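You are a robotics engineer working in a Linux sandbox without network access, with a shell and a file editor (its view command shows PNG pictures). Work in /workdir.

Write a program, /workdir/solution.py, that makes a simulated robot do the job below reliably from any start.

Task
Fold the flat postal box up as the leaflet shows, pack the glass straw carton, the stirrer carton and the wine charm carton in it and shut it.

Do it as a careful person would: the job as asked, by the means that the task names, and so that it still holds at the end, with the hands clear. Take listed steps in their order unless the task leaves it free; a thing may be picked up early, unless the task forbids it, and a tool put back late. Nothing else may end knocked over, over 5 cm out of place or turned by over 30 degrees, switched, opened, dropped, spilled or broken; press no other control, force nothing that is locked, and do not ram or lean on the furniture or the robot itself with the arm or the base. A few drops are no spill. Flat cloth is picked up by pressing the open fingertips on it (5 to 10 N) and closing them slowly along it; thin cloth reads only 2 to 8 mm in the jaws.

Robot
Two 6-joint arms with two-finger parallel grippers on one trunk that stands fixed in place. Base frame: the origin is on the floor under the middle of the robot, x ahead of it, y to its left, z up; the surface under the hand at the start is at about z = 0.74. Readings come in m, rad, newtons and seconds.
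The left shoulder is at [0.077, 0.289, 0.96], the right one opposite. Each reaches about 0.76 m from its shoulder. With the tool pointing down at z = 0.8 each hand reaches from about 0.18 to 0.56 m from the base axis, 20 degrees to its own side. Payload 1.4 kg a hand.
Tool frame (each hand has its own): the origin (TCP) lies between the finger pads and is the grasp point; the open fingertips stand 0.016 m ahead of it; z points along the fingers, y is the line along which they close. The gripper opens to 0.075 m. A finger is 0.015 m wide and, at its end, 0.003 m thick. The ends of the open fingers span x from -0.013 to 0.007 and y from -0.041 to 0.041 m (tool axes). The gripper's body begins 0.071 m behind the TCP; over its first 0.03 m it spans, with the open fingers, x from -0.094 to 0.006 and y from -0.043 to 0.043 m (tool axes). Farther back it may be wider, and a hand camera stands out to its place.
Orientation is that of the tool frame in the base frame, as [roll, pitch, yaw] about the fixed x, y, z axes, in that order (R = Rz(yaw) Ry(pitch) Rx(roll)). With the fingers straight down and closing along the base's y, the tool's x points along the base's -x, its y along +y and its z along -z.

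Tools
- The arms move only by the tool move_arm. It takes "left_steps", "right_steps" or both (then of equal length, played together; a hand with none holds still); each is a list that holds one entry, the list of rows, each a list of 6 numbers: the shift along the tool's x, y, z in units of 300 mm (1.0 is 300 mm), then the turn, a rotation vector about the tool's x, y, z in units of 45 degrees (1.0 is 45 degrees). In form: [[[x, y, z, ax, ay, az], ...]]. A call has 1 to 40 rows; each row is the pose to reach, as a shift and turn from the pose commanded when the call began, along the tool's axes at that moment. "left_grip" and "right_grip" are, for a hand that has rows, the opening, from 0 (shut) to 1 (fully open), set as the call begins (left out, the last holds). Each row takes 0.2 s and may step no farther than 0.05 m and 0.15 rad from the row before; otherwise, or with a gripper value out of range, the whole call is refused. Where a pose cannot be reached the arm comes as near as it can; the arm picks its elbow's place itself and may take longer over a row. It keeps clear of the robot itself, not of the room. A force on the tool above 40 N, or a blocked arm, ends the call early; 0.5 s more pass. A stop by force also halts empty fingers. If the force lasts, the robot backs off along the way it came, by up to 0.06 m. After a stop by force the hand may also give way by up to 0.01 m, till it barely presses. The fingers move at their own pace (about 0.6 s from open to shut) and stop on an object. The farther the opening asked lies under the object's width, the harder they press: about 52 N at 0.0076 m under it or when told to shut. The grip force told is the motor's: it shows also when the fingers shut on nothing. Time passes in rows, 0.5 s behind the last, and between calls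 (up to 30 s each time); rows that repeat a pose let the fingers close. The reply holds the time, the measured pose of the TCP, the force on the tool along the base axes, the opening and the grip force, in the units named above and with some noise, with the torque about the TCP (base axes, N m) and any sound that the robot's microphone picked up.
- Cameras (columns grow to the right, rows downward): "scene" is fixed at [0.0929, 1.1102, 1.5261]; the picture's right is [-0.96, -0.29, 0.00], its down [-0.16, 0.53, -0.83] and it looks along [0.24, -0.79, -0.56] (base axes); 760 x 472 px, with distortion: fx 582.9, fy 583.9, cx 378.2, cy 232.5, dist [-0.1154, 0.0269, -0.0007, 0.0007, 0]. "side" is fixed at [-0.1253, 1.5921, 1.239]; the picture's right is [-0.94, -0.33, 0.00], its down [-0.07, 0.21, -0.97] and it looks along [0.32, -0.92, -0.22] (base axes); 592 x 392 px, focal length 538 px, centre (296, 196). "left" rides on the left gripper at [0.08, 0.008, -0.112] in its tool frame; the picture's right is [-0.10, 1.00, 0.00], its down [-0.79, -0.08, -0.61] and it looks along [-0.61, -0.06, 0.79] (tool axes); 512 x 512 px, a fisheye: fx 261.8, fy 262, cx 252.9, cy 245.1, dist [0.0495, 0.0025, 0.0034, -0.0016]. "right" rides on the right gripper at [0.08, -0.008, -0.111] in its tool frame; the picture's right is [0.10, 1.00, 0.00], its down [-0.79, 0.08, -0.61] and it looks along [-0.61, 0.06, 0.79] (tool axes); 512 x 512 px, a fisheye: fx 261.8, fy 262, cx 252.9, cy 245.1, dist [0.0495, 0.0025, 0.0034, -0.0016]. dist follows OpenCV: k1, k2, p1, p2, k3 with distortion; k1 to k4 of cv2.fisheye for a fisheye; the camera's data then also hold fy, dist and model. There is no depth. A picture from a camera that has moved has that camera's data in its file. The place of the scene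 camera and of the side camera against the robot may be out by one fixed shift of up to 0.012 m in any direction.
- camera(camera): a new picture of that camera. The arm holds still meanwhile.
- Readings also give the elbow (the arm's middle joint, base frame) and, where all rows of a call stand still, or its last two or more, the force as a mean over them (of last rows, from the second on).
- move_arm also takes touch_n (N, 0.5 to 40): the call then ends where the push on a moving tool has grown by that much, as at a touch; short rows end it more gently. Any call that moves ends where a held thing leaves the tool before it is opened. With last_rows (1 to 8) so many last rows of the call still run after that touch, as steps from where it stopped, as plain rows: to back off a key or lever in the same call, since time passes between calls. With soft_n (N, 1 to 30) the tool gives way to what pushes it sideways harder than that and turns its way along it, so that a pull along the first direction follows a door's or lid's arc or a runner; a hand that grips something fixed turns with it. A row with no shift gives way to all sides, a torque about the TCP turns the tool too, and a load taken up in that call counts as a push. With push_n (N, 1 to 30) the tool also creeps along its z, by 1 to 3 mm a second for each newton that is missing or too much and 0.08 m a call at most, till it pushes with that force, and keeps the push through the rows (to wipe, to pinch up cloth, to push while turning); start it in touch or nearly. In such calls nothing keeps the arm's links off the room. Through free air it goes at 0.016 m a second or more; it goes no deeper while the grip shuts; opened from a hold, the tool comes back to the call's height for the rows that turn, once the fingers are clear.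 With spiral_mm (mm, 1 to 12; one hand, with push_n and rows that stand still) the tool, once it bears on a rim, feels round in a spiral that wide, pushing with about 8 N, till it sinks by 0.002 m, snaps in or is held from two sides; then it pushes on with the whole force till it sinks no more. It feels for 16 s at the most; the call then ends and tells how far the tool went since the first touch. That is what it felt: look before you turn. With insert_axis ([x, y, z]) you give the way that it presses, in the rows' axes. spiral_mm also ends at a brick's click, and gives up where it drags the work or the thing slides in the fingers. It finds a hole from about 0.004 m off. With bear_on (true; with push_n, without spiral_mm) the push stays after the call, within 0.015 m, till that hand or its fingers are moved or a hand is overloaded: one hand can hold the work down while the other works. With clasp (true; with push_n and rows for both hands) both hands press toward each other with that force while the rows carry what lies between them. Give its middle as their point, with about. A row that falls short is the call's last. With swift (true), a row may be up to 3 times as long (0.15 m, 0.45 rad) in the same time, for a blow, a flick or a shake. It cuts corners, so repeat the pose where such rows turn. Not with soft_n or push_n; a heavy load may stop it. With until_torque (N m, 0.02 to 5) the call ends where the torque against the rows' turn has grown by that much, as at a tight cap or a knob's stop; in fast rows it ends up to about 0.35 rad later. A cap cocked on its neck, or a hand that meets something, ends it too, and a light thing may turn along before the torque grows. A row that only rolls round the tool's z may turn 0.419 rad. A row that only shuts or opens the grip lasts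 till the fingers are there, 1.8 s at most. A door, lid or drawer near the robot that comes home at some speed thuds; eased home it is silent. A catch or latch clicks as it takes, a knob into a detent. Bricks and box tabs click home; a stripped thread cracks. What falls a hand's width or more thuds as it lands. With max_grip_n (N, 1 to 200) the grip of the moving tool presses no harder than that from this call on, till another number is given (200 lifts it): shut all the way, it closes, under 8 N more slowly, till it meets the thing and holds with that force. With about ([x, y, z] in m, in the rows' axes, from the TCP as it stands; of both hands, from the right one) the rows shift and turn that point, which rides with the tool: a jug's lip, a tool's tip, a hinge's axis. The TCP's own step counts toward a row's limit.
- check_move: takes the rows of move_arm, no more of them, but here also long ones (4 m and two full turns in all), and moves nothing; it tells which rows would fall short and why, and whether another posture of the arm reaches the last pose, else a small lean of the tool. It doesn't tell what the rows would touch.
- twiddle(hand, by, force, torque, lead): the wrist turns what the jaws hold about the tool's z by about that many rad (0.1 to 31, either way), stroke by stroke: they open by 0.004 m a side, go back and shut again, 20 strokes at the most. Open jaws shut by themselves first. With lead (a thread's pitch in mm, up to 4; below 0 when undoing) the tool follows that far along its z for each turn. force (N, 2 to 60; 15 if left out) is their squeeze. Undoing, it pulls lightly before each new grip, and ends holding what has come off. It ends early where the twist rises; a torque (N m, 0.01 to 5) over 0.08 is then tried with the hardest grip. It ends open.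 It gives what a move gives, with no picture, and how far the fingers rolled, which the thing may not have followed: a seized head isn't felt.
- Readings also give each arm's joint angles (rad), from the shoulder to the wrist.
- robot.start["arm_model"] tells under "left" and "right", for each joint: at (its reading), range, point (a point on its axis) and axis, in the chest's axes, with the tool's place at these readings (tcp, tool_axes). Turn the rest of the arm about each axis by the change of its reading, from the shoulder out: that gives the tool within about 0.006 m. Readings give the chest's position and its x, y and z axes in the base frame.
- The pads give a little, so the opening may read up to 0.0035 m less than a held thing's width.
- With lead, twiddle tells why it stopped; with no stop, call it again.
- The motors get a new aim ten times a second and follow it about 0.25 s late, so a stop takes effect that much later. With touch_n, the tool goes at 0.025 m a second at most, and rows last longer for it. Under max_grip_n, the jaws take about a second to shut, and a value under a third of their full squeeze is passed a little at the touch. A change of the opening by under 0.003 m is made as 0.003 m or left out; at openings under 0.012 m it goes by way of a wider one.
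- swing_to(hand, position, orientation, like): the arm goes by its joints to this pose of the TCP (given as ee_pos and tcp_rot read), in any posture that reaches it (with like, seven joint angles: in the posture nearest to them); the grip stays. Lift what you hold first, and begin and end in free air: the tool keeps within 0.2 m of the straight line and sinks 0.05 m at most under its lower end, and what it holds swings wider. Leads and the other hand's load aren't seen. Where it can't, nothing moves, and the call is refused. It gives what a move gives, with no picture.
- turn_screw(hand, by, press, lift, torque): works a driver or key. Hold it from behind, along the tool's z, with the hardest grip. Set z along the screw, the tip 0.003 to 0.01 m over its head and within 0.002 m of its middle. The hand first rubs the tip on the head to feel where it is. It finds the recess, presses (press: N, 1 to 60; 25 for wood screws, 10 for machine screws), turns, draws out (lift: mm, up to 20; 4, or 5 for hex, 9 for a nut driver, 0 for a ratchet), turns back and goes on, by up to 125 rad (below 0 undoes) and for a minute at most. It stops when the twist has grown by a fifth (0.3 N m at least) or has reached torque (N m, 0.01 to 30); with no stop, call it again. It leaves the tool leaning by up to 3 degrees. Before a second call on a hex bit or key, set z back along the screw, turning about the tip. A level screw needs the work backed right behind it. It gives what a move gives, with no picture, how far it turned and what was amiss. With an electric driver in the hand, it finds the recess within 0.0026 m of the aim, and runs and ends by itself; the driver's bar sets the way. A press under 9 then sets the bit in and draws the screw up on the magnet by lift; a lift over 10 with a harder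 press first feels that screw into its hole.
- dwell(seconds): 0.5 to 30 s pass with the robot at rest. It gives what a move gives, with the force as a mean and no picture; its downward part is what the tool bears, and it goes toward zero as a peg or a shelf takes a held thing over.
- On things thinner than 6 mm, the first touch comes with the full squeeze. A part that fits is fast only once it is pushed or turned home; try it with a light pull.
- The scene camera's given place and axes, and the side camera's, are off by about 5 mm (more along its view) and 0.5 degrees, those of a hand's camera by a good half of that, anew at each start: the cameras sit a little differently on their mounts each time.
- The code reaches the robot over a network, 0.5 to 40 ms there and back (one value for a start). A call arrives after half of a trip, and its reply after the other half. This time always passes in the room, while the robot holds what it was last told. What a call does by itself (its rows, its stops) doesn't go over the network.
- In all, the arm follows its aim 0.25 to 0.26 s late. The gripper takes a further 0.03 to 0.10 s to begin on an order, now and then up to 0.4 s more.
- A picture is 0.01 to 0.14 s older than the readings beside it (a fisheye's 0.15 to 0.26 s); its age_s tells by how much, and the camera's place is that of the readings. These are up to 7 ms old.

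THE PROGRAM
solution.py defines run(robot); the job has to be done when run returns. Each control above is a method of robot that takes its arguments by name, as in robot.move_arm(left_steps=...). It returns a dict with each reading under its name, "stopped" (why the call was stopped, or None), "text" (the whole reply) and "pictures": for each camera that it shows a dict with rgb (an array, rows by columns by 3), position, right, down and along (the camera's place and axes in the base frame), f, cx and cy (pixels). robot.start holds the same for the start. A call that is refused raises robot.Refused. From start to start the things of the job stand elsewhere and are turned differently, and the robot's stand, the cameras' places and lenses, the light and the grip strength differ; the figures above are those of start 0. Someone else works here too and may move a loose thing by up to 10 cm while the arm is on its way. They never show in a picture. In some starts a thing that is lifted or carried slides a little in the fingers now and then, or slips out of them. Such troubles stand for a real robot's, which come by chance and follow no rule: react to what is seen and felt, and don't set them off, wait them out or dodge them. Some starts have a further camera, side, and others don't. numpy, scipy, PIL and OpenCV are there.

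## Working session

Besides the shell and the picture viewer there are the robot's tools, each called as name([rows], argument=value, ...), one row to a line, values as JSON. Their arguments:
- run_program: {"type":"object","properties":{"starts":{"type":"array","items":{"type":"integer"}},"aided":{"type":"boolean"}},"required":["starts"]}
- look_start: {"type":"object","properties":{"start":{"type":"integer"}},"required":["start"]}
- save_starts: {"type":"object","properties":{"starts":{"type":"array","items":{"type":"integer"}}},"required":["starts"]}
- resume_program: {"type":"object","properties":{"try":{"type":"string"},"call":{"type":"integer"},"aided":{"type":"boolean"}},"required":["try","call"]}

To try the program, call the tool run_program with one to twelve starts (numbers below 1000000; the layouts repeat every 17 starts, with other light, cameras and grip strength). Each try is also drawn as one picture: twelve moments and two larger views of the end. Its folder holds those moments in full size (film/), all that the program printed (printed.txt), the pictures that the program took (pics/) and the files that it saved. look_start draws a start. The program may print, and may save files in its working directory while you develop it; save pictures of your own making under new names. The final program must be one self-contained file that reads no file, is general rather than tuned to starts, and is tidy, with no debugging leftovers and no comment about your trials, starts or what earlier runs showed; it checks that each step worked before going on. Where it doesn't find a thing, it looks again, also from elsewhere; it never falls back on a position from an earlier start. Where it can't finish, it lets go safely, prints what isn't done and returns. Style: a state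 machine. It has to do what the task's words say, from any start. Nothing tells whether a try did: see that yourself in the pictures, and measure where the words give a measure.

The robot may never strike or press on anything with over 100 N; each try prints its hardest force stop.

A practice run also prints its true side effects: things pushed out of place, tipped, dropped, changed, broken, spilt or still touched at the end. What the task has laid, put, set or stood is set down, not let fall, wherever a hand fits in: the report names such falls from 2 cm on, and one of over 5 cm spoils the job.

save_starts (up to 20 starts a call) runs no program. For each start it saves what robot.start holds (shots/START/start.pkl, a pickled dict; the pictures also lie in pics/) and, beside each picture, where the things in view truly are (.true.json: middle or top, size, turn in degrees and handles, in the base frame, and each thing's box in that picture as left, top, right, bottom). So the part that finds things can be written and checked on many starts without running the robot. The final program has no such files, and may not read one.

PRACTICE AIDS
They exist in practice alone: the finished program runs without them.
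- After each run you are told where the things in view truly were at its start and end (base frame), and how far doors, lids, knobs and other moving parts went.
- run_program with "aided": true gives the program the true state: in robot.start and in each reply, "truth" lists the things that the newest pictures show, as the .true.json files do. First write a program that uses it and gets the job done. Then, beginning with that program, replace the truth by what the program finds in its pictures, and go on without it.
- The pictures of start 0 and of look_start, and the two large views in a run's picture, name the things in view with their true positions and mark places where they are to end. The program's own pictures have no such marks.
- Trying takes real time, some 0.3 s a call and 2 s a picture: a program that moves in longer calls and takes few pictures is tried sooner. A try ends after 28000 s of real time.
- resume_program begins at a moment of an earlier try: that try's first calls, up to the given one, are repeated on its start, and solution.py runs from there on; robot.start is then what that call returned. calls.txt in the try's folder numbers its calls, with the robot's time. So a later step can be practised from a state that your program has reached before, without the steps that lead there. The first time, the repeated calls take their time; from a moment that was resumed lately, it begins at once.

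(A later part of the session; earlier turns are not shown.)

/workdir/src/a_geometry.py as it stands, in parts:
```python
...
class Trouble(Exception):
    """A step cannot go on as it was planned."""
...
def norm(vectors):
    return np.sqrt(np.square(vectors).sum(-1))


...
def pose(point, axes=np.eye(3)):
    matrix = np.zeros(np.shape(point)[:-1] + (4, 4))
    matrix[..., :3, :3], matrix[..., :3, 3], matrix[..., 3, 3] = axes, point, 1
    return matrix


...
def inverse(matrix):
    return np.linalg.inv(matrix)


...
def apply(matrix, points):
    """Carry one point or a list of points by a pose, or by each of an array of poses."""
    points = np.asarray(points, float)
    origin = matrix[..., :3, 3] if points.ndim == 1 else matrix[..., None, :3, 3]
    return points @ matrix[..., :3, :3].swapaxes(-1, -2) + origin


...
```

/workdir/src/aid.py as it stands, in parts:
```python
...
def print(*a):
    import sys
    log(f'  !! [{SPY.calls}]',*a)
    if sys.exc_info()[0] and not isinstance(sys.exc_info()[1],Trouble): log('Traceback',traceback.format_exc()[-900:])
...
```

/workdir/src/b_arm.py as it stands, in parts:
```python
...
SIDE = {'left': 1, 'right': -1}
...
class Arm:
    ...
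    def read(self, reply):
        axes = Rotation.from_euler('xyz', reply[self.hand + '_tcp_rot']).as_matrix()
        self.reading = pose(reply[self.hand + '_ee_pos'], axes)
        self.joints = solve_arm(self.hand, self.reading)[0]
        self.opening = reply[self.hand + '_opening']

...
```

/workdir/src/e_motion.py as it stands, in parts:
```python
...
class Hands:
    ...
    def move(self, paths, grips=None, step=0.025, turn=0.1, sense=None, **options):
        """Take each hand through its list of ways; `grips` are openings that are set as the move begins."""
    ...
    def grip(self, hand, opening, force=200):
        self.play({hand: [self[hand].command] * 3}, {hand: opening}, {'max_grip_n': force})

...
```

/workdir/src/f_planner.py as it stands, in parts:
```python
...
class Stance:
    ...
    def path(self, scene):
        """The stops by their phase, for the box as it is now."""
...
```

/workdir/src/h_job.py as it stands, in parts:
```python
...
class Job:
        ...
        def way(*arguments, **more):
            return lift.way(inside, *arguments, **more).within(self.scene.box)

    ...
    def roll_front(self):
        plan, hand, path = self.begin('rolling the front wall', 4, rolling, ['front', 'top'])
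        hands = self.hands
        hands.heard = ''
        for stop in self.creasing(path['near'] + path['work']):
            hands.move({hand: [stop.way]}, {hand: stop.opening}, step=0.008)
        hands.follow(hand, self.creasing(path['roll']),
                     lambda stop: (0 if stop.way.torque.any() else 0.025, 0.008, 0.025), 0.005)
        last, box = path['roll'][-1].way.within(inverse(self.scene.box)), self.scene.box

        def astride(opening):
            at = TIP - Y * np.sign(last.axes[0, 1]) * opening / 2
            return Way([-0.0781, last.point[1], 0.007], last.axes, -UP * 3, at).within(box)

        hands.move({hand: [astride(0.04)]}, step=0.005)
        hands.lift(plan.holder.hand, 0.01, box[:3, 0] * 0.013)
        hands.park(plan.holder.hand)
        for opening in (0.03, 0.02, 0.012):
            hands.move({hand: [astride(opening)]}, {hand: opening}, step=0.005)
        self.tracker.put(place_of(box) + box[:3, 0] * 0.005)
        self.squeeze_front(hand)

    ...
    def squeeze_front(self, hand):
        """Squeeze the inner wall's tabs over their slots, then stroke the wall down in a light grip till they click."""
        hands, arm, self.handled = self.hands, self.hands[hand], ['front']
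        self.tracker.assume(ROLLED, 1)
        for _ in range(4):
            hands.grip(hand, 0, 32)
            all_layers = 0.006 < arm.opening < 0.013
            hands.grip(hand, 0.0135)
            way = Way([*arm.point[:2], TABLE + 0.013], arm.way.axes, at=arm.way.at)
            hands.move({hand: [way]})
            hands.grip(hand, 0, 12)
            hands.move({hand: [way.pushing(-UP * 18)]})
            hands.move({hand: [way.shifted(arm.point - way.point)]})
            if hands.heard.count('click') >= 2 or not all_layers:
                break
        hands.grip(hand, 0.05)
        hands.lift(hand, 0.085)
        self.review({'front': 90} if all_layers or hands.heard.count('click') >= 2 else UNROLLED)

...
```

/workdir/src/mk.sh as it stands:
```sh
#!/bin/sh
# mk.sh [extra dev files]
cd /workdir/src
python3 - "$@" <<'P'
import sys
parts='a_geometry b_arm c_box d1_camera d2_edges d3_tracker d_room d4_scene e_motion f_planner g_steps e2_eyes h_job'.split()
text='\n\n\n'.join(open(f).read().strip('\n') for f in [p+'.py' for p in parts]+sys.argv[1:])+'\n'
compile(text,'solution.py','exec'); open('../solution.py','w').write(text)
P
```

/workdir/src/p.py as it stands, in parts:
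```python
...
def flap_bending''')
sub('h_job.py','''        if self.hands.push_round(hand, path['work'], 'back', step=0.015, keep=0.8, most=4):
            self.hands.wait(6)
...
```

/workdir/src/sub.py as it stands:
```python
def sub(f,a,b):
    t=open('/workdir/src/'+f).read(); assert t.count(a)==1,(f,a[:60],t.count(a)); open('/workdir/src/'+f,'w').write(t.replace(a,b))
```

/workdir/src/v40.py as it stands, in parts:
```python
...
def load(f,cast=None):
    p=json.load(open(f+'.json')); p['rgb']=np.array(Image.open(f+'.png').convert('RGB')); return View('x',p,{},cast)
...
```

```bash
cd /workdir/src; cat t48.py; cat tr.py; cat /tmp/res.py; sed -n 1,117p aid.py
```

```text
exec(open('/workdir/src/ld.py').read())
for d in sorted(glob.glob('/workdir/runs/1[123]*')):
    name=d.split('/')[-1]
    if not os.path.exists(d+'/rec.pkl') or int(name[:3])<117 or len(name.split('_')[0])!=3: continue
    R=pickle.load(open(d+'/rec.pkl','rb')); last=-99
    for i,k in enumerate(R):
        for h in SIDE:
            w=k['ways'][h]; p=apply(inverse(k['box']),w['point'])
            if abs(p[0]+0.0781)<1e-4 and abs(p[2]-0.007)<1e-4 and norm(k['ways'][OTHER[h]]['force'])<1 and k['r'][h+'_opening']<0.034 and i>last+15:
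                last=i
                print(name[-12:],' '.join('%.0f/%.0f:%.1f%s'%(q['angles'].get('top',-1),q['angles'].get('inner',-1),q['r'][h+'_opening']*1e3,'C'*str(q['r'].get('heard','')).count('click')) for q in R[i:i+9]))
# tr.py run from to [angles,..] : per-call trace in the true box frame
import sys,pickle,numpy as np
exec(open('/workdir/src/a_geometry.py').read()); exec(open('/workdir/src/b_arm.py').read())
np.set_printoptions(precision=1,suppress=True,linewidth=200)
R=pickle.load(open(f'/workdir/runs/{sys.argv[1]}/rec.pkl','rb')); a,b=int(sys.argv[2]),int(sys.argv[3])
names=(sys.argv[4] if len(sys.argv)>4 else 'front,top,inner').split(','); hands=sys.argv[5:] or ['left','right']
place=None; last={}
for k,n in zip(R,R[1:]):
    if k['place'] is not None: place=k['place']
    if not a<=k['call']<=b: continue
    B=inverse(k['box']); s=f"{k['call']} {k['name'][:2]} "+' '.join(f"{k['angles'].get(x,np.nan):.0f}" for x in names)
    d=apply(B,on_table(place)[:3,3])*1e3; s+=f" box({d[0]:.1f},{d[1]:.1f},{wrap(place[2]-place_of(k['box'])[2]):.1f})"
    for h in hands:
        w=k['ways'][h]; p=apply(B,w['point'])*1e3
        if h in last and np.allclose(last[h],np.r_[w['point'],w['force'],k['r'][h+'_opening']],atol=2e-4): continue
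        last[h]=np.r_[w['point'],w['force'],k['r'][h+'_opening']]
        rd=pose(k['r'][h+'_ee_pos'],Rotation.from_euler('xyz',k['r'][h+'_tcp_rot']).as_matrix())
        e=B[:3,:3]@(n['points'][h]-w['point'])*1e3 if np.allclose(n['ways'][h]['at'],w['at']) else np.full(3,np.nan)
        s+=f" | {h[0]} {p} e{e} F{B[:3,:3]@w['force']} o{k['r'][h+'_opening']*1e3:.1f}"
    print(s.replace('  ',' ').replace('  ',' '),k['r'].get('heard',''))
RESUME=[('126_start411',467),('126_start413',499)]
UNTIL='fold_wings'
def experiment(job):
    start=job.hands.robot.start
    name,k=min(((n,k) for n,_ in RESUME for k in pickle.load(open(f'/workdir/runs/{n}/rec.pkl','rb')) if k['call'] in (544,548)),key=lambda p:abs(p[1]['time']-start['time']))
    S=pickle.load(open(f'/workdir/runs/{name}/snaps.pkl','rb'))[dict(RESUME)[name]]
    old=vars(revive(S['scene'])); job.scene.arms.update(old.pop('arms')); t=old.pop('tracker'); vars(job.scene).update(old)
    job.tracker.belief=Belief(*t['belief']); job.eyes.casts=S['casts']
    log('mid',name,k['call']); SPY.calls=k['call']
    job.tracker.put(place_of(k['box'])); job.tracker.assume(dict(front=50,top=50,inner=22))
    for h,a in job.scene.arms.items():
        a.read(start); a.forget_aim(); a.grip=0.04 if a.opening>0.02 else 0
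    job.handled=['front','top']; job.stage=job.fold_front; job.survey=job.recover
    job.recover.__func__; job.get_clear(); job.stage=job.fold_front
    angles = {**job.angles, 'top': job.angles['top'] + job.angles['inner']}
    job.review({n:angles[n] for n in ('front','top')})
    job.survey=job.fold_front; job.run()
# ---- development only
import pickle,time,glob,traceback
np.set_printoptions(precision=3,suppress=True,linewidth=200)
LOG=open('log.txt','w'); EVENTS=[]; SNAPS={}
def log(*a): __builtins__['print'](*a,file=LOG,flush=True) if isinstance(__builtins__,dict) else __builtins__.print(*a,file=LOG,flush=True)
def print(*a):
    import sys
    log(f'  !! [{SPY.calls}]',*a)
    if sys.exc_info()[0] and not isinstance(sys.exc_info()[1],Trouble): log('Traceback',traceback.format_exc()[-900:])
def short(angles,names=None): return ' '.join(f'{n}={a:.0f}' for n,a in angles.items() if (n in names if names is not None else abs(a)>0.6))
class Spy:
    def __init__(s,robot): s.robot,s.start,s.Refused=robot,robot.start,robot.Refused; s.calls=0; s.seen={}; s.rec=[]; s.note(robot.start,'start',{})
    def note(s,r,name,a):
        s.last=r; s.now={t['name']:t for t in r.get('truth') or []}; s.seen.update(s.now)
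        if name not in ('start','camera'):
            A=JOB.scene.arms; s.rec.append(dict(call=s.calls,name=name,time=r['time'],angles=true_angles(s.now),place=true_place(s.now) if 'flat postal box' in s.now else None,box=JOB.scene.box,
              ways={h:vars(A[h].way) for h in SIDE},points={h:A[h].point for h in SIDE},r={k:v for k,v in r.items() if k not in('pictures','truth','text')},cartons={n:t for n,t in s.now.items() if 'carton' in n}))
        for k in r:
            if k=='heard' or 'reach' in k or 'leant' in k or k=='stopped' and r[k]: log(f'   [{s.calls}] {k[:22]}: {str(r[k])[:110]}')
    def __getattr__(s,name):
        def call(**a):
            s.calls+=1; r=getattr(s.robot,name)(**a); s.note(r,name,a); return r
        return call
def plain(o):
    if isinstance(o,Room): return ('@','Room',dict(heights=o.heights,edge=o.edge))
    if isinstance(o,Tracker): return ('@','Tracker',dict(belief=tuple(o.belief),doubts=dict(o.doubts),usual=dict(o.usual_quality),fixed=set(o.fixed)))
    if isinstance(o,(Arm,Way,Scene,Carton)): return ('@',type(o).__name__,plain(vars(o)))
    if isinstance(o,View): return ('@','View',o.id)
    if isinstance(o,Load): return None
    if type(o) is dict: return {k:plain(v) for k,v in o.items()}
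    if type(o) is list: return [plain(v) for v in o]
    return o
def revive(o):
    if type(o) is tuple and len(o)==3 and isinstance(o[0],str) and o[0]=='@':
        if o[1]=='Room': return Room(**o[2])
        if o[1]=='Tracker': return o[2]
        x=object.__new__(globals()[o[1]]); vars(x).update(revive(o[2])); return x
    if type(o) is dict: return {k:revive(v) for k,v in o.items()}
    if type(o) is list: return [revive(v) for v in o]
    return o
def spy_on(cls,name,before=None,after=None):
    f=getattr(cls,name)
    def g(self,*a,**k):
        if before: before(self,*a,**k)
        r=f(self,*a,**k)
        if after: after(self,r,*a,**k)
        return r
    g.__name__=name; setattr(cls,name,g)
def viewed(view,r,camera,picture,arms,usual=None):
    p=dict(picture); p['rgb']=cv2.imencode('.png',np.ascontiguousarray(p['rgb'][...,::-1]))[1]; view.id=sum(e[0]=='see' for e in EVENTS)
    EVENTS.append(('see',camera,p,dict(call=SPY.calls,truth=dict(SPY.now),seen=dict(SPY.seen),arms={h:{k:v for k,v in vars(a).items() if k!='way'} for h,a in arms.items()},carried=bool(JOB.scene.carried),usual=usual)))
spy_on(View,'__init__',after=viewed)
DEPTH=[0]
def recorded(cls,name):
    f=getattr(cls,name)
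    def g(self,*a):
        if not DEPTH[0]: EVENTS.append(('call',name,plain([JOB.scene.cartons.index(x) if isinstance(x,Carton) else x for x in a])))
        DEPTH[0]+=1
        try: return f(self,*a)
        finally: DEPTH[0]-=1
    setattr(cls,name,g)
for _n in 'put assume fix expect follow search calibrate resolve'.split(): recorded(Tracker,_n)
for _n in 'find furnish see_grip'.split(): recorded(Scene,_n)
def place_error():
    if 'flat postal box' not in SPY.seen: return ''
    d=place_of(JOB.scene.box)-true_place(SPY.seen); return 'err %.0f %.0f %.1f'%(d[0]*1e3,d[1]*1e3,wrap(d[2]))
QS=[]
spy_on(Tracker,'accept',lambda t,m:QS.append(m.view.name[0]+'%.1f'%quality(m)))
def qs(): s=' '.join(QS); QS.clear(); return s
spy_on(Tracker,'follow',after=lambda t,r,v:r or log(f'   [{SPY.calls}] view {v.id} {v.name} does not fit'))
spy_on(Tracker,'search',after=lambda t,r,v:log(f'   [{SPY.calls}] search',r,qs(),place_error()))
spy_on(Tracker,'calibrate',after=lambda t,r,v:log(f'   [{SPY.calls}] calibrate',r,len(v),qs(),place_error()))
def found(scene,r,c,views,*a):
    T=SPY.seen.get(c.name)
    if not r or len(views)==1: log(f'   [{SPY.calls}] {c.name[:7]}',r,'' if not r or not T or 'yaw' not in T else 'err %s %.0f tilt %.0f'%(np.round((apply(c.pose,UP*c.size[2]/2)-T['centre'])*1e3),(azimuth(c.pose[:3,0])-T['yaw']+90)%180-90,T['tilt']))
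spy_on(Scene,'find',after=found)
spy_on(Carton,'shows_at',after=lambda c,r,*a:r or log(f'   [{SPY.calls}] {c.name[:7]} does not show'))
GRIP=[0]
spy_on(Scene,'see_grip',lambda s,v:GRIP.__setitem__(0,s.carried.grip),lambda s,r,v:log('   grip slid',np.round((s.carried.grip.point-GRIP[0].point)*1e3,1),np.round(np.degrees(rotation_vector(s.carried.grip.axes@GRIP[0].axes.T)),1)))
def planned(job,plan,make):
    R=job.scene.box[:3,:3]; z=lambda st:next(iter(st.path(job.scene).values()))[0].way.axes[:,2]@R
    HEAD.append(f'plan {plan.score:.1f} {plan.worker.hand[0]} z{np.round(z(plan.worker),1)} at {np.round(place_of(job.scene.box),2)}')
def peak(first,names):
    return ' '.join(f"^{max([k['angles'][n] for k in SPY.rec if k['call']>first and n in k['angles']],default=-1):.0f}" for n in names)
MARK=[0]; HEAD=[]
def counted(job,what,most): MARK[0]=SPY.calls; log(f'[{SPY.calls}] t={job.hands.time:.0f} cpu={time.process_time():.0f} {what}')
def released(job,r,expected):
    T=true_angles(SPY.seen); A=job.angles
    log('  ',' '.join(HEAD),'->',peak(MARK[0],expected),'|',' '.join(f'{n} {A[n]:.0f}/{T.get(n,np.nan):.0f}' for n in A if n in expected or abs(A[n]-T.get(n,A[n]))>7),'|',qs(),place_error()); HEAD.clear()
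spy_on(Job,'prepare',after=planned); spy_on(Job,'count',counted); spy_on(Job,'review',after=released)
spy_on(Eyes,'sees_into_box',after=lambda e,r:log(f'   [{SPY.calls}] sees into box',r,'open' if r else ''))
spy_on(Hands,'push_round',after=lambda h,r,*a,**k:r or log('  slipped',SPY.calls))
class Enough(BaseException): pass
def snap(name):
    def before(job):
        if SPY.calls not in SNAPS: SNAPS[SPY.calls]=dict(state=name,scene=plain(job.scene),tries=dict(job.tries),seen=dict(SPY.seen),heard=job.hands.heard,casts=dict(job.eyes.casts))
        if name==globals().get('UNTIL'): raise Enough
    return before
for _n in UNDONE: spy_on(Job,_n,snap(_n))
def run(robot):
    global SPY,JOB
    SPY=Spy(robot); JOB=job=Job(SPY)
    try:
        if 'RESUME' in globals():
            def when(r): return abs([k['time'] for k in pickle.load(open(f'/workdir/runs/{r[0]}/rec.pkl','rb')) if k['call']<=r[1]][-1]-robot.start['time'])
            R=min(RESUME,key=when) if isinstance(RESUME,list) else RESUME; log('resume',R)
            k=pickle.load(open(f'/workdir/runs/{R[0]}/snaps.pkl','rb'))[R[1]]; SPY.calls=R[1]; SPY.seen={**k['seen'],**SPY.seen}; job.hands.heard=k['heard']
            old=vars(revive(k['scene'])); job.scene.arms.update(old.pop('arms')); t=old.pop('tracker'); vars(job.scene).update(old)
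            for c in job.scene.cartons: c.berth=getattr(c,'berth',None)
            job.tracker.belief=Belief(*t['belief']); job.tracker.usual_quality.update(t['usual']); job.tracker.fixed=t.get('fixed',set()); job.eyes.casts=k.get('casts',{}); job.survey=getattr(job,k['state']); job.stage=job.survey; job.survey=lambda:job.stage
            EVENTS.append(('resume',k['scene']))
        experiment(job) if 'experiment' in globals() else job.run()
    except Enough: log('enough')
    except Exception: log(traceback.format_exc()[-900:])
    finally:
        log(f'end [{SPY.calls}] t={job.hands.time:.0f} cpu={time.process_time():.0f}',short(true_angles(SPY.seen)))
        for n,o in dict(events=EVENTS,snaps=SNAPS,rec=SPY.rec).items(): pickle.dump(o,open(n+'.pkl','wb'))
```

```bash
cd /workdir/src; cat > t49.py <<'E'
exec(open('/workdir/src/ld.py').read())
for d in sorted(glob.glob('/workdir/runs/1[123]*')):
    name=d.split('/')[-1]
    if not os.path.exists(d+'/rec.pkl') or int(name[:3])<117 or len(name.split('_')[0])!=3: continue
    R=pickle.load(open(d+'/rec.pkl','rb')); last=-99
    for i,k in enumerate(R[:-8]):
        for h in SIDE:
            w=k['ways'][h]; p=apply(inverse(k['box']),w['point'])
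            if abs(p[0]+0.0781)<1e-4 and abs(p[2]-0.007)<1e-4 and i>last+15:
                last=i; B=inverse(k['box'])[:3,:3]
                out=[]
                for j in range(i-2,i+7):
                    q,n=R[j],R[j+1]
                    if np.allclose(n['ways'][h]['at'],q['ways'][h]['at']): e=B@(n['points'][h]-q['ways'][h]['point'])*1e3; out.append('%.0f,%.0f'%(e[0],e[2]))
                    else:
                        rd=pose(q['r'][h+'_ee_pos'],Rotation.from_euler('xyz',q['r'][h+'_tcp_rot']).as_matrix()); e=B@(apply(rd,q['ways'][h]['at'])-q['ways'][h]['point'])*1e3; out.append('(%.0f,%.0f)'%(e[0],e[2]))
                print(name[-12:],k['call'],' '.join(out))
E
python3 t49.py; grep -n "FRONT_ROLL\|FRONT_RISE" -A3 g_steps.py | head -30; sed -n '/^class Arm/,$p' b_arm.py
```

```text
117_start43 626 -3,12 (14,18) -1,1 -1,1 -0,1 (13,7) (15,6) 9,-0 (17,6)
117_start44 552 -4,16 (2,10) -1,-0 -1,-0 -1,0 (-0,2) 4,0 (1,2) (4,2)
117_start45 571 (-1,5) (-2,5) -1,0 -0,-1 -1,-1 -1,-1 -1,-1 (-3,-5) (-1,-5)
117_start46 528 -6,17 (7,14) -3,-1 -3,-1 -3,-1 (6,3) (9,3) 8,-2 (12,3)
118_start47 497 -5,12 (10,12) -3,-1 -3,-1 -3,-1 (8,2) (10,1) (15,2) 8,-1
118_start48 637 -3,13 (22,13) -0,1 -0,1 -0,1 (21,10) (22,11) 7,2 6,2
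118_start49 628 -0,7 (-6,-1) -1,0 -1,-0 -1,-0 -1,-0 (-8,-2) (-6,-3) 6,-0
118_start50 495 -4,13 (21,26) -4,4 -2,1 -2,0 -2,1 (19,15) (21,15) (26,14)
118_start51 544 (-1,19) (-1,17) -1,3 -1,2 -1,2 -1,2 (-3,8) (-0,6) (4,5)
118_start52 569 -1,-15 (3,-9) 1,1 1,1 1,1 (-1,7) (3,5) (7,5) 10,-1
118_start53 523 -1,13 (2,16) -2,5 -1,5 -1,4 -1,4 (0,9) 2,1 (0,4)
118_start54 502 (-6,3) (-6,6) -1,-0 -1,-0 -1,-0 (-7,2) (-4,0) (-1,-1) 9,-2
119_start55 562 -3,17 (1,7) -1,1 -1,1 -0,0 -0,-0 (0,0) (3,-1) (8,-1)
119_start56 547 -1,3 (-12,-3) -1,1 -1,1 -1,0 -1,0 (-13,3) 3,-1 (-11,0)
119_start57 561 -0,-2 (6,-1) -1,-0 -1,0 -1,0 (5,4) (7,4) (10,4) 9,0
119_start59 564 -3,18 (15,19) 0,4 0,3 0,3 0,4 (14,10) (16,6) (22,7)
119_start67 519 -2,3 (18,11) -1,1 -2,0 -2,0 (16,8) 2,-2 (20,7) (26,9)
119_start84 490 (21,28) (20,26) -3,2 -1,1 -1,1 -1,1 (19,15) (21,15) (24,15)
119_start88 549 2,6 (25,17) 2,1 2,-0 1,-0 1,-0 1,-0 (19,11) (22,11)
124_start84 474 0,-4 (16,0) -1,-2 -1,-1 -1,-1 (14,2) (14,2) (17,2) 6,-2
125_start329 664 -3,14 (7,12) -0,0 -0,-0 -0,-0 (5,5) 3,1 (5,4) (8,5)
125_start330 675 -7,8 (1,5) -4,0 -4,-0 -3,-0 (-0,3) 1,-0 (2,2) (6,2)
125_start339 552 -2,-5 (18,2) -2,-0 -2,-2 -2,-2 -2,-2 (16,6) (20,7) (23,8)
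125_start343 584 (25,23) (25,24) -2,6 -2,1 -1,-0 -1,-0 -1,-0 -1,0 (22,10)
125_start350 543 -3,21 (2,15) 0,3 -0,2 0,2 0,2 (0,5) (2,3) (6,2)
125_start360 569 -1,9 (22,21) -2,1 -1,0 -1,1 -1,0 (20,11) (21,10) (25,11)
125_start364 540 -2,4 (2,4) -3,-1 -3,-1 -2,-1 (1,3) (4,2) (10,2) 10,-2
125_start71 538 -5,7 (-10,3) -1,1 -1,1 -0,1 0,0 (-12,3) (-10,1) (-8,1)
126_start408 498 -5,17 (-6,13) -3,-1 -3,-1 -3,-1 (-7,4) 2,-2 (-5,2) (-2,2)
126_start409 619 -5,21 (1,16) -3,2 -3,2 -3,1 (-0,6) (3,5) 8,-0 (7,5)
126_start410 501 1,0 (6,2) 0,0 1,-0 1,-0 1,-0 1,-0 (4,5) (6,4)
126_start412 581 -6,21 (-2,10) -4,-1 -3,-1 -3,-1 (-3,-0) 2,-1 (-1,-1) (4,-1)
126_start413 541 -6,16 (-15,10) -4,3 -4,3 -4,3 (-17,5) -0,-0 -0,-0 0,0
126_start414 632 -4,13 (6,13) -1,0 -1,0 -1,0 (4,5) (6,4) (10,4) 10,0
126_start415 543 -2,-6 (4,-7) -3,0 -2,-1 -3,-1 -3,-1 (2,2) (5,2) (9,2)
127_start411 608 1,7 (25,19) 1,-0 1,-0 (24,8) (24,8) (28,9) 10,-1 7,-1
128_start413 600 (-51,-17) (-53,-14) -59,19 -50,14 -2,7 0,7 (-5,10) (6,9) (9,8)
128_start413 719 (15,-6) (16,-5) 12,-4 12,-4 (5,-1) (3,-1) (-1,-2) 6,-4 1,-4
129_start413 633 3,51 (2,53) 4,34 4,33 (-1,37) (0,11) 10,9 (3,11) 11,9
130_start413 596 -3,-15 (-6,-17) -2,5 -2,5 -2,5 (-7,8) 6,5 (-1,8) (2,7)
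130_start413 657 4,59 (0,58) 5,40 5,40 (2,42) (11,42) (15,41) 24,41 22,41
210:FRONT_RISE = [(12, 4, 3), (22, 8, 7), (32, 10, 9), (44, 10, 9), (56, 9, 8), (68, 8, 7), (80, 8, 7), (90, 12, 10)]
211-# The inner fingertip's place from the front crease, the tool's tilt, the opening, the angles of the
212-# wall's top and of the inner wall, and the push of the outer finger on the front wall.
213:FRONT_ROLL = [(0.024, 0.091, 22, 0.066, 28, 12, 0), (0.036, 0.08, 22, 0.066, 47, 12, 0),
214-              (0.043, 0.068, 22, 0.066, 66, 12, 0), (0.046, 0.056, 22, 0.06, 80, 14, 0),
215-              (0.0455, 0.046, 17, 0.051, 86, 22, 3), (0.0435, 0.035, 11, 0.047, 88, 36, 7),
216-              (0.041, 0.023, 5, 0.043, 90, 46, 9), (0.0385, 0.012, 0, 0.04, 90, 52, 9)]
--
224:              for front, top, inner in FRONT_RISE]
225-    forward = Y * np.sign(slope(26, side, roll)[0, 1])
226-    for phase, way, _, state in push_stops('inner', np.array([-0.188, y]), slope(26, side, roll), stages, angles):
227-        opening = np.interp(sum(state[name] for name in FRONT_WALL), [41, 83], [0, 0.066])
--
229:    for x, z, tilt, opening, top, inner, push in FRONT_ROLL:
230-        if top + inner < min(angles['top'] + angles['inner'] + 10, 130):
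231-            continue
232-        if angles['top'] > 30 and z > 0.03:     # creased card gives early, so the front wall still leans outward
class Arm:
    """Where an arm truly is, and what has to be commanded to bring it somewhere."""

    def __init__(self, hand, reply):
        self.hand, self.faults = hand, USUAL_FAULTS.copy()
        self.sense, self.grip = np.zeros(6), WIDE
        self.read(reply)
        self.forget_aim()

    def read(self, reply):
        axes = Rotation.from_euler('xyz', reply[self.hand + '_tcp_rot']).as_matrix()
        self.reading = pose(reply[self.hand + '_ee_pos'], axes)
        self.joints = solve_arm(self.hand, self.reading)[0]
        self.opening = reply[self.hand + '_opening']

    def forget_aim(self):
        """Take the readings for the command, as the robot does after a stop."""
        self.command, self.aimed, self.torques, self.adrift = self.reading, self.joints, np.zeros(6), True
        self.way = way_of(self.tool)

    @property
    def bent_joints(self):
        return self.joints + FLEX * (weight_torques(self.hand, self.joints) - self.torques) - PLAY * self.sense

    @property
    def tool(self):
        return true_tool(self.hand, self.faults, self.bent_joints)

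    @property
    def point(self):
        """Where the point of the tool that is being steered has got to."""
        return apply(self.tool, self.way.at)

    @property
    def balls(self):
        """The arm as it stands and as it is commanded: the robot keeps the other arm clear of both."""
        return arm_balls(self.hand, solve_arm(self.hand, np.array([self.way.tool, self.command]))[0], self.opening)

    @property
    def true_balls(self):
        balls = arm_balls(self.hand, self.bent_joints + self.faults[:6], self.opening)
        return apply(shoulder_fault(self.hand, self.faults), balls)

    def camera_correction(self, faults):
        """What carries the hand camera's pose, as it is given, to the true one."""
        return true_tool(self.hand, faults, self.bent_joints) @ nudge(faults[12:]) @ inverse(self.reading)

    def aim(self, way, sense=None):
        """The pose to command for a way; it makes up for the arm's faults, friction and give."""
        joints = solve_arm(self.hand, inverse(shoulder_fault(self.hand, self.faults)) @ way.tool)[0] - self.faults[:6]
        self.torques = jacobian(self.hand, joints) @ way.wrench
        joints = joints - FLEX * (weight_torques(self.hand, joints) - self.torques)
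        self.sense = np.clip(self.sense + ((joints - self.aimed) / 0.002 if sense is None else sense), -1, 1)
        self.aimed, self.way = joints, way
        return links_at(self.hand, joints + (DRAG + PLAY) * self.sense + self.torques / STIFFNESS).tool
```

```bash
cd /workdir/src; cat > /tmp/e1.py <<'E'
from sub import sub
sub('h_job.py',"""        hands.move({hand: [astride(0.04)]}, step=0.005)
""","""        hands.move({hand: [astride(0.04)]}, step=0.005)
        if norm(hands[hand].point - hands[hand].way.point) > 0.02:
            raise Trouble('the jaws have not come down astride the front wall')
""")
sub('h_job.py',"""            all_layers = 0.006 < arm.opening < 0.013
""","""            if arm.opening > 0.0125:
                hands.grip(hand, 0, 50)
            all_layers = 0.006 < arm.opening < 0.017
""")
E
PYTHONPATH=. python3 /tmp/e1.py; ./mk.sh truth.py aid.py /tmp/res.py
```

```text
(no output)
```

resume_program(try="126_start413", call=544, aided=true)

```text
start 413: the program ran to its end; ended at 1456 s after 276 calls; force stops 0; side effects: none; picture: runs/131_start413/film.png
truly, at the start (base frame, m): flat postal box middle [0.387, 0.286, 0.741], turned 26.0 degrees; glass straw carton middle [0.244, -0.133, 0.753], turned 90.0 degrees; flat postal box inside top [0.386, 0.287, 0.743], turned 26.0 degrees; stirrer carton middle [0.319, -0.137, 0.753], turned 87.0 degrees; wine charm carton middle [0.392, -0.142, 0.754], turned 84.0 degrees; flat postal box left side middle [0.272, 0.229, 0.741], turned to 0.0 degrees (shut 90.0, open 0.0); white order tray middle [0.319, -0.137, 0.746], turned 87.0 degrees; flat postal box left front ear middle [0.317, 0.137, 0.741], turned to -0.0 degrees (shut 90.0, open 0.0);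 flat postal box front wall middle [0.433, 0.193, 0.741], turned to -0.0 degrees (shut 90.0, open 0.0); flat postal box left back ear middle [0.227, 0.322, 0.741], turned to 0.0 degrees (shut 90.0, open 0.0); flat postal box wall top middle [0.446, 0.166, 0.741], turned to -0.0 degrees (shut 90.0, open 0.0); flat postal box back wall middle [0.342, 0.379, 0.741], turned to -0.0 degrees (shut 90.0, open 0.0); flat postal box inner wall middle [0.459, 0.14, 0.741], turned to 0.0 degrees (shut 90.0, open 0.0); flat postal box right side middle [0.502, 0.342, 0.741], turned to 0.0 degrees (shut 90.0, open 0.0); flat postal box left lid wing middle [0.192, 0.418, 0.741], turned to 0.0 degrees (shut 90.0, open 0.0); flat postal box right front ear middle [0.547, 0.25, 0.741], turned to -0.0 degrees (shut 90.0, open 0.0)
truly, at the end (base frame, m): flat postal box middle [0.4, 0.151, 0.742], turned -8.0 degrees; glass straw carton middle [0.244, -0.133, 0.753], turned 90.0 degrees; flat postal box inside top [0.401, 0.152, 0.743], turned -8.0 degrees; stirrer carton middle [0.319, -0.137, 0.753], turned 87.0 degrees; wine charm carton middle [0.392, -0.142, 0.754], turned 84.0 degrees; flat postal box left lid wing middle [0.314, 0.37, 0.742], turned to 0.4 degrees (shut 90.0, open 0.0); flat postal box lid middle [0.429, 0.35, 0.741], turned to 0.1 degrees (shut 90.0, open 0.0); flat postal box left back ear middle [0.336, 0.232, 0.771], turned to 94.3 degrees (shut 90.0, open 0.0); white order tray middle [0.319, -0.137, 0.746], turned 87.0 degrees; flat postal box lid flap middle [0.442, 0.442, 0.742], turned to 0.1 degrees (shut 90.0, open 0.0); flat postal box back wall middle [0.415, 0.253, 0.742], turned to -0.1 degrees (shut 90.0, open 0.0); flat postal box right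 back ear middle [0.485, 0.21, 0.771], turned to 95.1 degrees (shut 90.0, open 0.0); flat postal box right lid wing middle [0.546, 0.336, 0.742], turned to 0.5 degrees (shut 90.0, open 0.0); flat postal box left side middle [0.298, 0.165, 0.768], turned to 84.6 degrees (shut 90.0, open 0.0); yellow t-shirt middle [0.58, -0.378, 0.772], its own corners (two of the hem, then the upper outer ends) [[0.575, -0.299, 0.741], [0.583, -0.371, 0.741], [0.481, -0.427, 0.741], [0.656, -0.323, 0.741]], the middle of its top edge [0.557, -0.462, 0.745], 20% lying open; flat postal box inner wall middle [0.385, 0.042, 0.779], turned to 37.5 degrees (shut 90.0, open 0.0)
truly, parts that move: flat postal box left side turns from 90 (shut) to 0 (open) degrees: 0 at the start, 0 to 91.4 on the way, 84.6 at the end; flat postal box left front ear turns from 90 (shut) to 0 (open) degrees: -0 at the start, -0 to 113.8 on the way, 95.2 at the end; flat postal box front wall turns from 90 (shut) to 0 (open) degrees: -0 at the start, -0.1 to 90.5 on the way, 13.1 at the end; flat postal box left back ear turns from 90 (shut) to 0 (open) degrees: 0 at the start, 0 to 95.3 on the way, 94.3 at the end; flat postal box wall top turns from 90 (shut) to 0 (open) degrees: -0 at the start, -0 to 145.3 on the way, 82.9 at the end; flat postal box back wall turns from 90 (shut) to 0 (open) degrees: -0 at the start, -1.6 to 0.1 on the way, -0.1 at the end; flat postal box inner wall turns from 90 (shut) to 0 (open) degrees: 0 at the start, 0 to 69.1 on the way, 37.5 at the end; flat postal box right side turns from 90 (shut) to 0 (open) degrees: 0 at the start, 0 to 91.4 on the way, 84 at the end
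```

```bash
cd /workdir/src; cat ../runs/131_start413/log.txt; python3 tr.py 131_start413 570 700 | cut -c1-200
```

```text
   [0] left hand out of reach: row 1 (row 1: the arm would meet the other arm; short by 0.023 m and 0.087 rad)
resume ('126_start413', 499)
mid 126_start413 544
   [545] left hand out of reach: row 1 (row 1: the arm would meet the other arm; short by 0.011 m and 0.017 rad)
   [546] left hand out of reach: row 1 (row 1: the arm would meet the other arm; short by 0.024 m and 0.017 rad)
   [557] view 0 left does not fit
   [560] search True s0.9 r0.4 l0.3 err 1 -1 0.2
    -> ^90 ^98 | front 22/52 top 30/58 inner 13/25 | l0.3 l0.5 l0.5 err 2 -1 0.3
[569] t=1042 cpu=20 rolling the front wall
   [578] view 7 right does not fit
   [581] search True l0.3 s1.0 l0.4 err 2 2 0.2
   [616] stopped: stopped in row 3 (right hand): the held thing left the tool; the commanded pose is now the measured one
  !! [619] In state fold_front: the jaws have not come down astride the front wall.
[624] t=1124 cpu=36 rolling the front wall
   [630] view 10 left does not fit
   [633] search True s0.9 l0.3 err -0 0 0.4
  !! [633] In state fold_front: the box has been moved.
[633] t=1134 cpu=52 rolling the front wall
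[633] t=1134 cpu=53 sliding the box
   [636] view 13 left does not fit
   [639] search True s0.9 l0.3 err 0 -1 -0.3
   [648] view 16 left does not fit
   [651] search True s1.0 err -23 -1 -0.6
   [654] view 19 left does not fit
   [657] search True s0.9 l0.3 err 3 0 0.3
   plan 1.2 r z[ 0.4 -0.3 -0.9] at [ 0.4   0.19 77.88] plan 1.4 r z[ 0.4 -0.3 -0.9] at [ 0.4   0.19 77.75] -> ^89 | side_l 86/89 ear_lf 92/78 front 51/16 top 51/58 |  err 3 0 0.3
   plan 1.6 r z[ 0.4 -0.3 -0.9] at [ 0.41  0.15 82.35] -> ^112 ^112 ^20 ^145 | ear_lf 111/112 ear_rf 112/112 front 7/9 top 6/144 inner 3/36 | l0.6 r0.7 r0.9 r0.9 r0.7 r0.7 err 4 4 0.3
[717] t=1302 cpu=105 bending front
   plan 2.0 r z[-0.  -0.1 -1. ] at [ 0.41  0.13 82.52] -> ^37 | front 14/20 top 7/121 inner 3/56 | r0.7 r1.0 r0.8 err 4 6 0.8
[734] t=1334 cpu=106 rolling the front wall
[734] t=1334 cpu=107 sliding the box
    -> ^87 | side_l 85/85 top 6/121 inner 3/54 | l0.8 l0.6 l0.8 err 2 3 0.3
   plan 1.5 r z[ 0.4 -0.5 -0.8] at [ 0.41  0.17 81.48] -> ^114 ^112 ^20 ^121 | ear_lf 94/95 ear_rf 93/95 front 68/13 top 65/83 inner 28/38 | l0.6 r0.7 r0.9 r0.9 l0.7 err 4 4 0.4
[818] t=1448 cpu=110 rolling the front wall
  !! [818] In state fold_front: rolling the front wall did not work.
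  !! [820] Not done: the front wall is not rolled over the ears; its tabs are not home; the lid's wings are not folded; the back wall is not raised; the lid's flap is not folded; the cartons are not all packed; the lid is not shut.
end [820] t=1456 cpu=110 side_l=85 ear_lf=95 front=13 ear_lb=94 top=83 inner=38 side_r=84 ear_rf=95 ear_rb=95
570 mo 52 58 25 box(0.4,2.6,-0.3) | l [-90.7 39.1 124.6] e[-0.7 1.8 -2.9] F[0. 0. 0.] o0.0 | r [-417.1 -58.8 290. ] e[-1.6 2.7 0.3] F[0. 0. 0.] o60.9 
571 mo 52 58 25 box(0.4,2.6,-0.3) | l [55. -0. 61.] e[0.7 0.2 0.1] F[0. 0. 0.] o0.0 
572 dw 52 58 25 box(0.4,2.6,-0.3) 
574 mo 52 58 25 box(0.1,2.2,-0.3) | l [55. 0. 1.] e[1.5 0.9 3.8] F[ 0. 0. -15.] o0.0 
575 mo 52 58 25 box(0.1,2.2,-0.3) | r [-417.4 -59.1 290. ] e[nan nan nan] F[0. 0. 0.] o37.8 
576 mo 52 58 25 box(0.1,2.2,-0.3) | r [-167.4 46.5 122.6] e[-0.2 3.2 -0.8] F[0. 0. 0.] o37.8 
577 dw 52 58 25 box(0.1,2.2,-0.3) 
579 dw 52 58 25 box(0.1,2.2,-0.3) 
582 mo 52 58 25 box(-2.0,1.7,-0.2) | r [-167. 46.5 73.1] e[-1.5 1.9 -1.5] F[0. 0. 0.] o37.8 
583 mo 52 58 25 box(-2.0,1.7,-0.2) | r [-152.8 46.5 73.1] e[nan nan nan] F[0. 0. 0.] o37.8 
584 mo 52 58 25 box(-2.0,1.7,-0.2) | r [-146.3 46.5 75.8] e[nan nan nan] F[ 1.6 -0. 0.5] o49.8 
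585 mo 52 58 25 box(-2.0,1.7,-0.2) | r [-129.4 30.4 75.8] e[nan nan nan] F[ 3.2 -0. 0.3] o65.7 
586 mo 52 58 25 box(-2.0,1.7,-0.2) | r [-116.1 25. 82.9] e[16.7 2.7 13.8] F[ 3.2 -0. -0.4] o65.7 
587 mo 52 58 25 box(-2.0,1.7,-0.2) | r [-98.9 25. 89.4] e[14.2 4.5 9.4] F[ 3. 0. -1.] o65.7 
588 mo 52 58 25 box(-2.0,1.7,-0.2) | r [-80.5 25. 92.2] e[11.1 6.7 3.6] F[ 2.8 -0. -1.5] o65.7 
589 mo 52 58 25 box(-2.0,1.7,-0.2) | r [-61.2 25. 90.7] e[ 5.4 7.8 -2. ] F[ 2.4 -0. -2.1] o65.7 
590 mo 52 58 25 box(-2.0,1.7,-0.2) | r [-43.8 25. 84.3] e[nan nan nan] F[ 1.9 -0. -2.6] o65.7 
591 mo 34 58 25 box(-2.0,1.7,-0.2) | r [-40.6 25. 81.5] e[-12.2 11.8 -19.7] F[ 3.3 0. -5.6] o69.9 
592 mo 44 58 25 box(-2.0,1.7,-0.2) | r [-31.2 18.9 95.4] e[-15.2 14.3 -27.1] F[ 3.3 0. -5.6] o69.9 
593 mo 56 58 25 box(-2.0,1.7,-0.2) | r [-27.1 17. 104.6] e[-10.2 13.9 -27.1] F[ 3.3 0. -5.6] o69.9 
594 mo 45 62 25 box(-2.0,1.7,-0.2) | r [-22.4 17. 94.5] e[-21.8 13.8 -26.4] F[ 1.4 -0. -6.4] o69.9 
595 mo 30 62 25 box(-2.0,1.7,-0.2) | r [-15.2 17. 94.5] e[-37.5 14.2 -42.2] F[ 1.4 -0. -6.4] o70.2 
596 mo 28 62 25 box(-2.0,1.7,-0.2) | r [-8.6 17. 94.5] e[-44.1 13.8 -45.2] F[ 1.4 -0. -6.4] o70.2 
597 mo 28 62 25 box(-2.0,1.7,-0.2) 
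598 mo 28 62 25 box(-2.0,1.7,-0.2) 
599 mo 8 64 25 box(-2.0,1.7,-0.2) | r [-5.6 17. 82.5] e[-54.5 12.8 -53.9] F[-0.5 -0. -6.5] o70.2 
600 mo 8 64 25 box(-2.0,1.7,-0.2) 
601 mo 8 64 25 box(-2.0,1.7,-0.2) 
602 mo 8 64 25 box(-2.0,1.7,-0.2) 
603 mo 8 64 25 box(-2.0,1.7,-0.2) 
604 mo 6 64 25 box(-1.8,1.7,-0.0) | r [-6.1 17. 72.5] e[-58.8 12.6 -53.1] F[-2. -0. -6.2] o65.4 
605 mo 6 64 25 box(-1.8,1.7,-0.0) 
606 mo 6 64 25 box(-1.8,1.7,-0.0) 
607 mo 6 64 25 box(-1.8,1.7,-0.0) 
608 mo 6 64 25 box(-1.8,1.7,-0.0) 
609 mo 7 64 25 box(-1.8,1.5,-0.1) | r [-8.1 17. 61.5] e[-60.9 12.8 -48. ] F[-3.6 -0. -5.4] o60.6 
610 mo 7 64 25 box(-1.8,1.5,-0.1) 
611 mo 7 64 25 box(-1.8,1.5,-0.1) | r [-8.1 17. 61.5] e[-60.7 12.9 -47.8] F[-3.6 -0. -5.4] o60.9 
612 mo 7 64 25 box(-1.8,1.5,-0.1) 
613 mo 7 64 25 box(-1.8,1.5,-0.1) 
614 mo 16 81 25 box(-1.9,1.3,0.2) | r [-35.6 17. 49.5] e[-46.7 15.3 -29.5] F[ 4.3 0. -4.5] o43.5 
615 mo 16 81 25 box(-1.9,1.3,0.2) 
616 mo 25 59 25 box(-8.4,2.9,0.9) | r [-38.1 17. 38.5] e[-56.9 15.8 -10.6] F[ 3.9 -0. -4. ] o38.7 
617 mo 27 94 25 box(0.3,2.4,1.6) | r [-38.1 17. 38.5] e[-37.9 15.6 -10.7] F[ 3.9 -0. -4. ] o39.6 
618 mo 13 101 25 box(0.5,2.4,1.6) | r [-38.1 17. 28.5] e[nan nan nan] F[ 3.9 -0. -4. ] o39.6 
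619 mo 13 101 25 box(0.7,2.2,1.4) | r [-78.1 25. 7. ] e[-42.8 8.5 14.9] F[ 0. 0. -3.] o39.3 
620 mo 2 79 26 box(49.0,8.2,8.4) | l [54.9 0.5 6.7] e[ 3.4 -1.5 0.4] F[0. 0. 0.] o0.0 | r [-78.1 25. 7. ] e[-7. -2.2 8. ] F[ 0. 0. -3.] o39.0 
621 mo 2 77 27 box(66.5,16.3,12.2) | l [78.1 0.5 87.4] e[ 1.6 -0.3 -4.9] F[0. 0. 0.] o0.0 | r [-78.1 25. 7. ] e[nan nan nan] F[ 0. 0. -3.] o38.7 
622 mo 8 71 26 box(74.9,17.7,13.1) | r [-50.9 21. 16.2] e[ 9.4 -0.7 0.4] F[0. 0. 0.] o38.7 
623 mo 16 59 25 box(75.8,17.7,13.2) | r [-50.9 21. 16.2] e[10.4 -4.5 0.6] F[0. 0. 0.] o60.9 
624 mo 16 59 25 box(75.8,17.7,13.2) | r [-52.3 31.8 102.7] e[12.5 1.4 -0.7] F[0. 0. 0.] o60.9 
625 mo 16 59 25 box(75.8,17.7,13.2) | r [-419.3 -60.7 290. ] e[ 1.6 -5.7 -18.5] F[0. 0. 0.] o60.9 
626 sw 16 59 25 box(75.8,17.7,13.2) 
627 mo 16 59 25 box(75.8,17.7,13.2) | l [55. 0. 61.] e[ 3.3 1.6 -5.9] F[0. 0. 0.] o0.0 
628 sw 16 59 25 box(75.8,17.7,13.2) 
629 dw 16 59 25 box(75.8,17.7,13.2) 
631 dw 16 59 25 box(75.8,17.7,13.2) 
634 mo 16 59 25 box(-0.4,-0.2,-0.4) | l [ 0. 103.1 82.8] e[-0.2 1.1 -0.4] F[0. 0. 0.] o32.1 
635 dw 16 59 25 box(-0.4,-0.2,-0.4) 
637 dw 16 59 25 box(-0.4,-0.2,-0.4) 
640 mo 16 59 25 box(1.2,0.1,0.3) | l [ 0. 102.4 37.8] e[ 0.7 2.7 -0.6] F[0. 0. 0.] o32.1 
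641 mo 16 58 25 box(0.4,3.9,-0.4) | l [ 0. 102.4 37.8] e[ 1.4 1.9 -0.7] F[0. 0. 0.] o2.1 
642 mo 16 58 25 box(-123.3,-6.4,-8.6) | l [-108.9 91.1 37.8] e[ 0.7 1.8 -0.5] F[0. 0. 0.] o2.1 
643 mo 16 58 25 box(-0.8,2.0,-0.3) | l [ 0. 102.2 37.8] e[-0.1 -0.3 -0.1] F[0. 0. 0.] o2.1 
644 mo 16 58 25 box(-0.8,2.0,-0.3) | l [ 0. 102.2 37.8] e[ 0.1 -0. -0.4] F[0. 0. 0.] o24.0 
645 mo 16 58 25 box(-0.8,2.0,-0.3) | l [ 0. 103.1 79.8] e[nan nan nan] F[0. 0. 0.] o24.0 
646 mo 16 58 25 box(-0.8,2.0,-0.3) | l [ 13.8 105.4 127.1] e[-0.5 0.4 -0.9] F[0. 0. 0.] o75.0 
647 dw 16 58 25 box(-0.8,2.0,-0.3) 
649 dw 16 58 25 box(-0.8,2.0,-0.3) 
652 mo 16 58 25 box(4.0,-22.5,0.6) | l [ 13.8 105.6 127.1] e[-0.4 -0.4 -0. ] F[0. 0. 0.] o75.0 
653 dw 16 58 25 box(4.0,-22.5,0.6) 
655 dw 16 58 25 box(4.0,-22.5,0.6) 
658 mo 16 58 25 box(-0.4,2.7,-0.3) | l [ 11.3 130.6 127.1] e[-1.4 1.6 -0.4] F[0. 0. 0.] o0.0 
659 mo 16 58 25 box(-0.4,2.7,-0.3) | l [55. 0. 61.] e[ 0. 2.7 -2. ] F[0. 0. 0.] o0.0 
660 dw 16 58 25 box(-0.4,2.7,-0.3) 
662 mo 16 nan 25 box(-0.5,3.6,-0.4) | l [55. -0. 1.] e[1.1 0.8 1.1] F[ 0. 0. -15.] o0.0 
663 mo 16 58 25 box(-0.5,3.6,-0.4) | r [-99.5 0. 140.5] e[-1.6 1.5 0.3] F[0. 0. 0.] o65.7 
664 dw 16 58 25 box(-0.5,3.6,-0.4) 
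666 mo 16 58 25 box(-0.8,3.0,-0.3) | r [-99.7 0. 90.2] e[-0.9 1. -1.1] F[0. 0. 0.] o65.7 
667 mo 16 58 25 box(-0.8,3.0,-0.3) | r [-88. 0. 80.8] e[-1.1 2.8 -1.5] F[0. 0. 0.] o65.7 
668 mo 16 58 25 box(-0.8,3.0,-0.3) | r [-75.6 0. 77. ] e[-0.4 7.3 -7.8] F[ 1.9 -0. -2.5] o65.7 
669 mo 16 61 25 box(-0.8,3.0,-0.3) | r [-60.1 0. 75.3] e[-6.7 5.3 -9.2] F[ 1.4 -0. -2.9] o65.7 
670 mo 7 78 28 box(-0.8,3.0,-0.3) | r [-45.2 0. 70.8] e[-17.5 4.8 -15.6] F[ 0.8 -0. -3.1] o66.0 
671 mo -0 95 33 box(-0.8,3.0,-0.3) | r [-33.3 0. 62.4] e[nan nan nan] F[ 0. -0. -3.2] o66.0 
672 mo -0 94 33 box(-0.8,3.0,-0.3) | r [-30.6 0. 57.5] e[-23.1 4.7 -16.1] F[-0.5 0. -6.5] o69.9 
673 mo -0 94 33 box(-0.8,3.0,-0.3) | r [-14.5 -3.3 68.8] e[-37. 8. -30.8] F[-0.5 0. -6.5] o70.2 
674 mo 0 91 33 box(-0.8,3.0,-0.3) | r [-5.6 -6.6 82.4] e[-44.6 12.4 -45.8] F[-0.5 0. -6.5] o70.2 
675 mo 0 91 33 box(-0.8,3.0,-0.3) | r [-5.6 -8. 82.5] e[-44.6 13.5 -46.2] F[-0.5 0. -6.5] o70.2 
676 mo 0 91 33 box(-0.8,3.0,-0.3) 
677 mo 1 84 32 box(-0.8,3.0,-0.3) | r [-6.1 -8. 72.5] e[-51.2 12.7 -42.6] F[-2. 0. -6.2] o65.4 
678 mo 1 84 32 box(-0.8,3.0,-0.3) 
679 mo 1 84 32 box(-0.8,3.0,-0.3) 
680 mo 1 84 32 box(-0.8,3.0,-0.3) 
681 mo 1 84 32 box(-0.8,3.0,-0.3) 
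682 mo 0 75 30 box(-0.8,3.0,-0.3) | r [-8.1 -8. 61.5] e[-56. 12.8 -39.2] F[-3.6 0. -5.4] o60.6 
683 mo 0 75 30 box(-0.8,3.0,-0.3) 
684 mo 0 75 30 box(-0.8,3.0,-0.3) 
685 mo 0 75 30 box(-0.8,3.0,-0.3) 
686 mo 0 75 30 box(-0.8,3.0,-0.3) 
687 mo 20 106 33 box(-0.8,3.0,-0.3) | r [-35.6 -8. 49.5] e[-26.7 14.4 -16.6] F[ 4.3 0. -4.5] o43.2 
688 mo 18 110 34 box(-0.8,3.0,-0.3) | r [-35.6 -8. 43.6] e[-27. 14.6 -13.3] F[ 4.3 0. -4.5] o43.5 
689 mo 18 110 34 box(-0.8,3.0,-0.3) | r [-35.6 -8. 39.5] e[nan nan nan] F[ 4.3 0. -4.5] o43.5 
690 mo 12 123 38 box(-0.8,3.0,-0.3) | r [-38.1 -8. 25. ] e[-6.2 9.8 -2.6] F[ 3.9 -0. -4. ] o40.8 
691 mo 10 132 39 box(-0.8,3.0,-0.3) | r [-38.1 -8. 18.8] e[nan nan nan] F[ 3.9 -0. -4. ] o40.5 
692 mo 6 142 39 box(-0.8,3.0,-0.3) | r [-78.1 0. 7. ] e[-2.4 -0.9 1.8] F[ 0. 0. -3.] o40.5 
693 mo 6 142 39 box(-0.8,3.0,-0.3) | l [67.7 -0.6 11. ] e[-0.2 1.7 -2.4] F[0. 0. 0.] o0.0 
694 mo 6 142 39 box(-0.8,3.0,-0.3) | l [236.3 71.2 290. ] e[ 0.9 -1.5 0.5] F[0. 0. 0.] o0.0 
695 mo 4 142 39 box(3.3,2.5,-0.3) | r [-78.1 0. 7. ] e[nan nan nan] F[ 0. 0. -3.] o30.3 
696 mo 3 142 39 box(5.3,2.8,-0.3) | r [-78.1 0. 7. ] e[nan nan nan] F[ 0. 0. -3.] o20.4 
697 mo 3 142 39 box(7.3,2.8,-0.3) | r [-78.1 0. 7. ] e[ 5.6 -0.5 1.6] F[ 0. 0. -3.] o12.3 
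698 mo 2 142 39 box(7.4,2.5,-0.3) | r [-83.1 0. 7. ] e[ 3.7 -0.5 0.8] F[ 0. 0. -3.] o0.0 
699 mo 1 143 38 box(0.3,2.6,-0.3) | r [-83.1 0. 7. ] e[ 2.6 -2.8 1.2] F[ 0. 0. -3.] o13.8 
700 mo 9 142 38 box(0.3,2.6,-0.3) | r [-79.2 -0.9 13. ] e[-0.2 0.9 -1.3] F[0. 0. 0.] o14.1 
```

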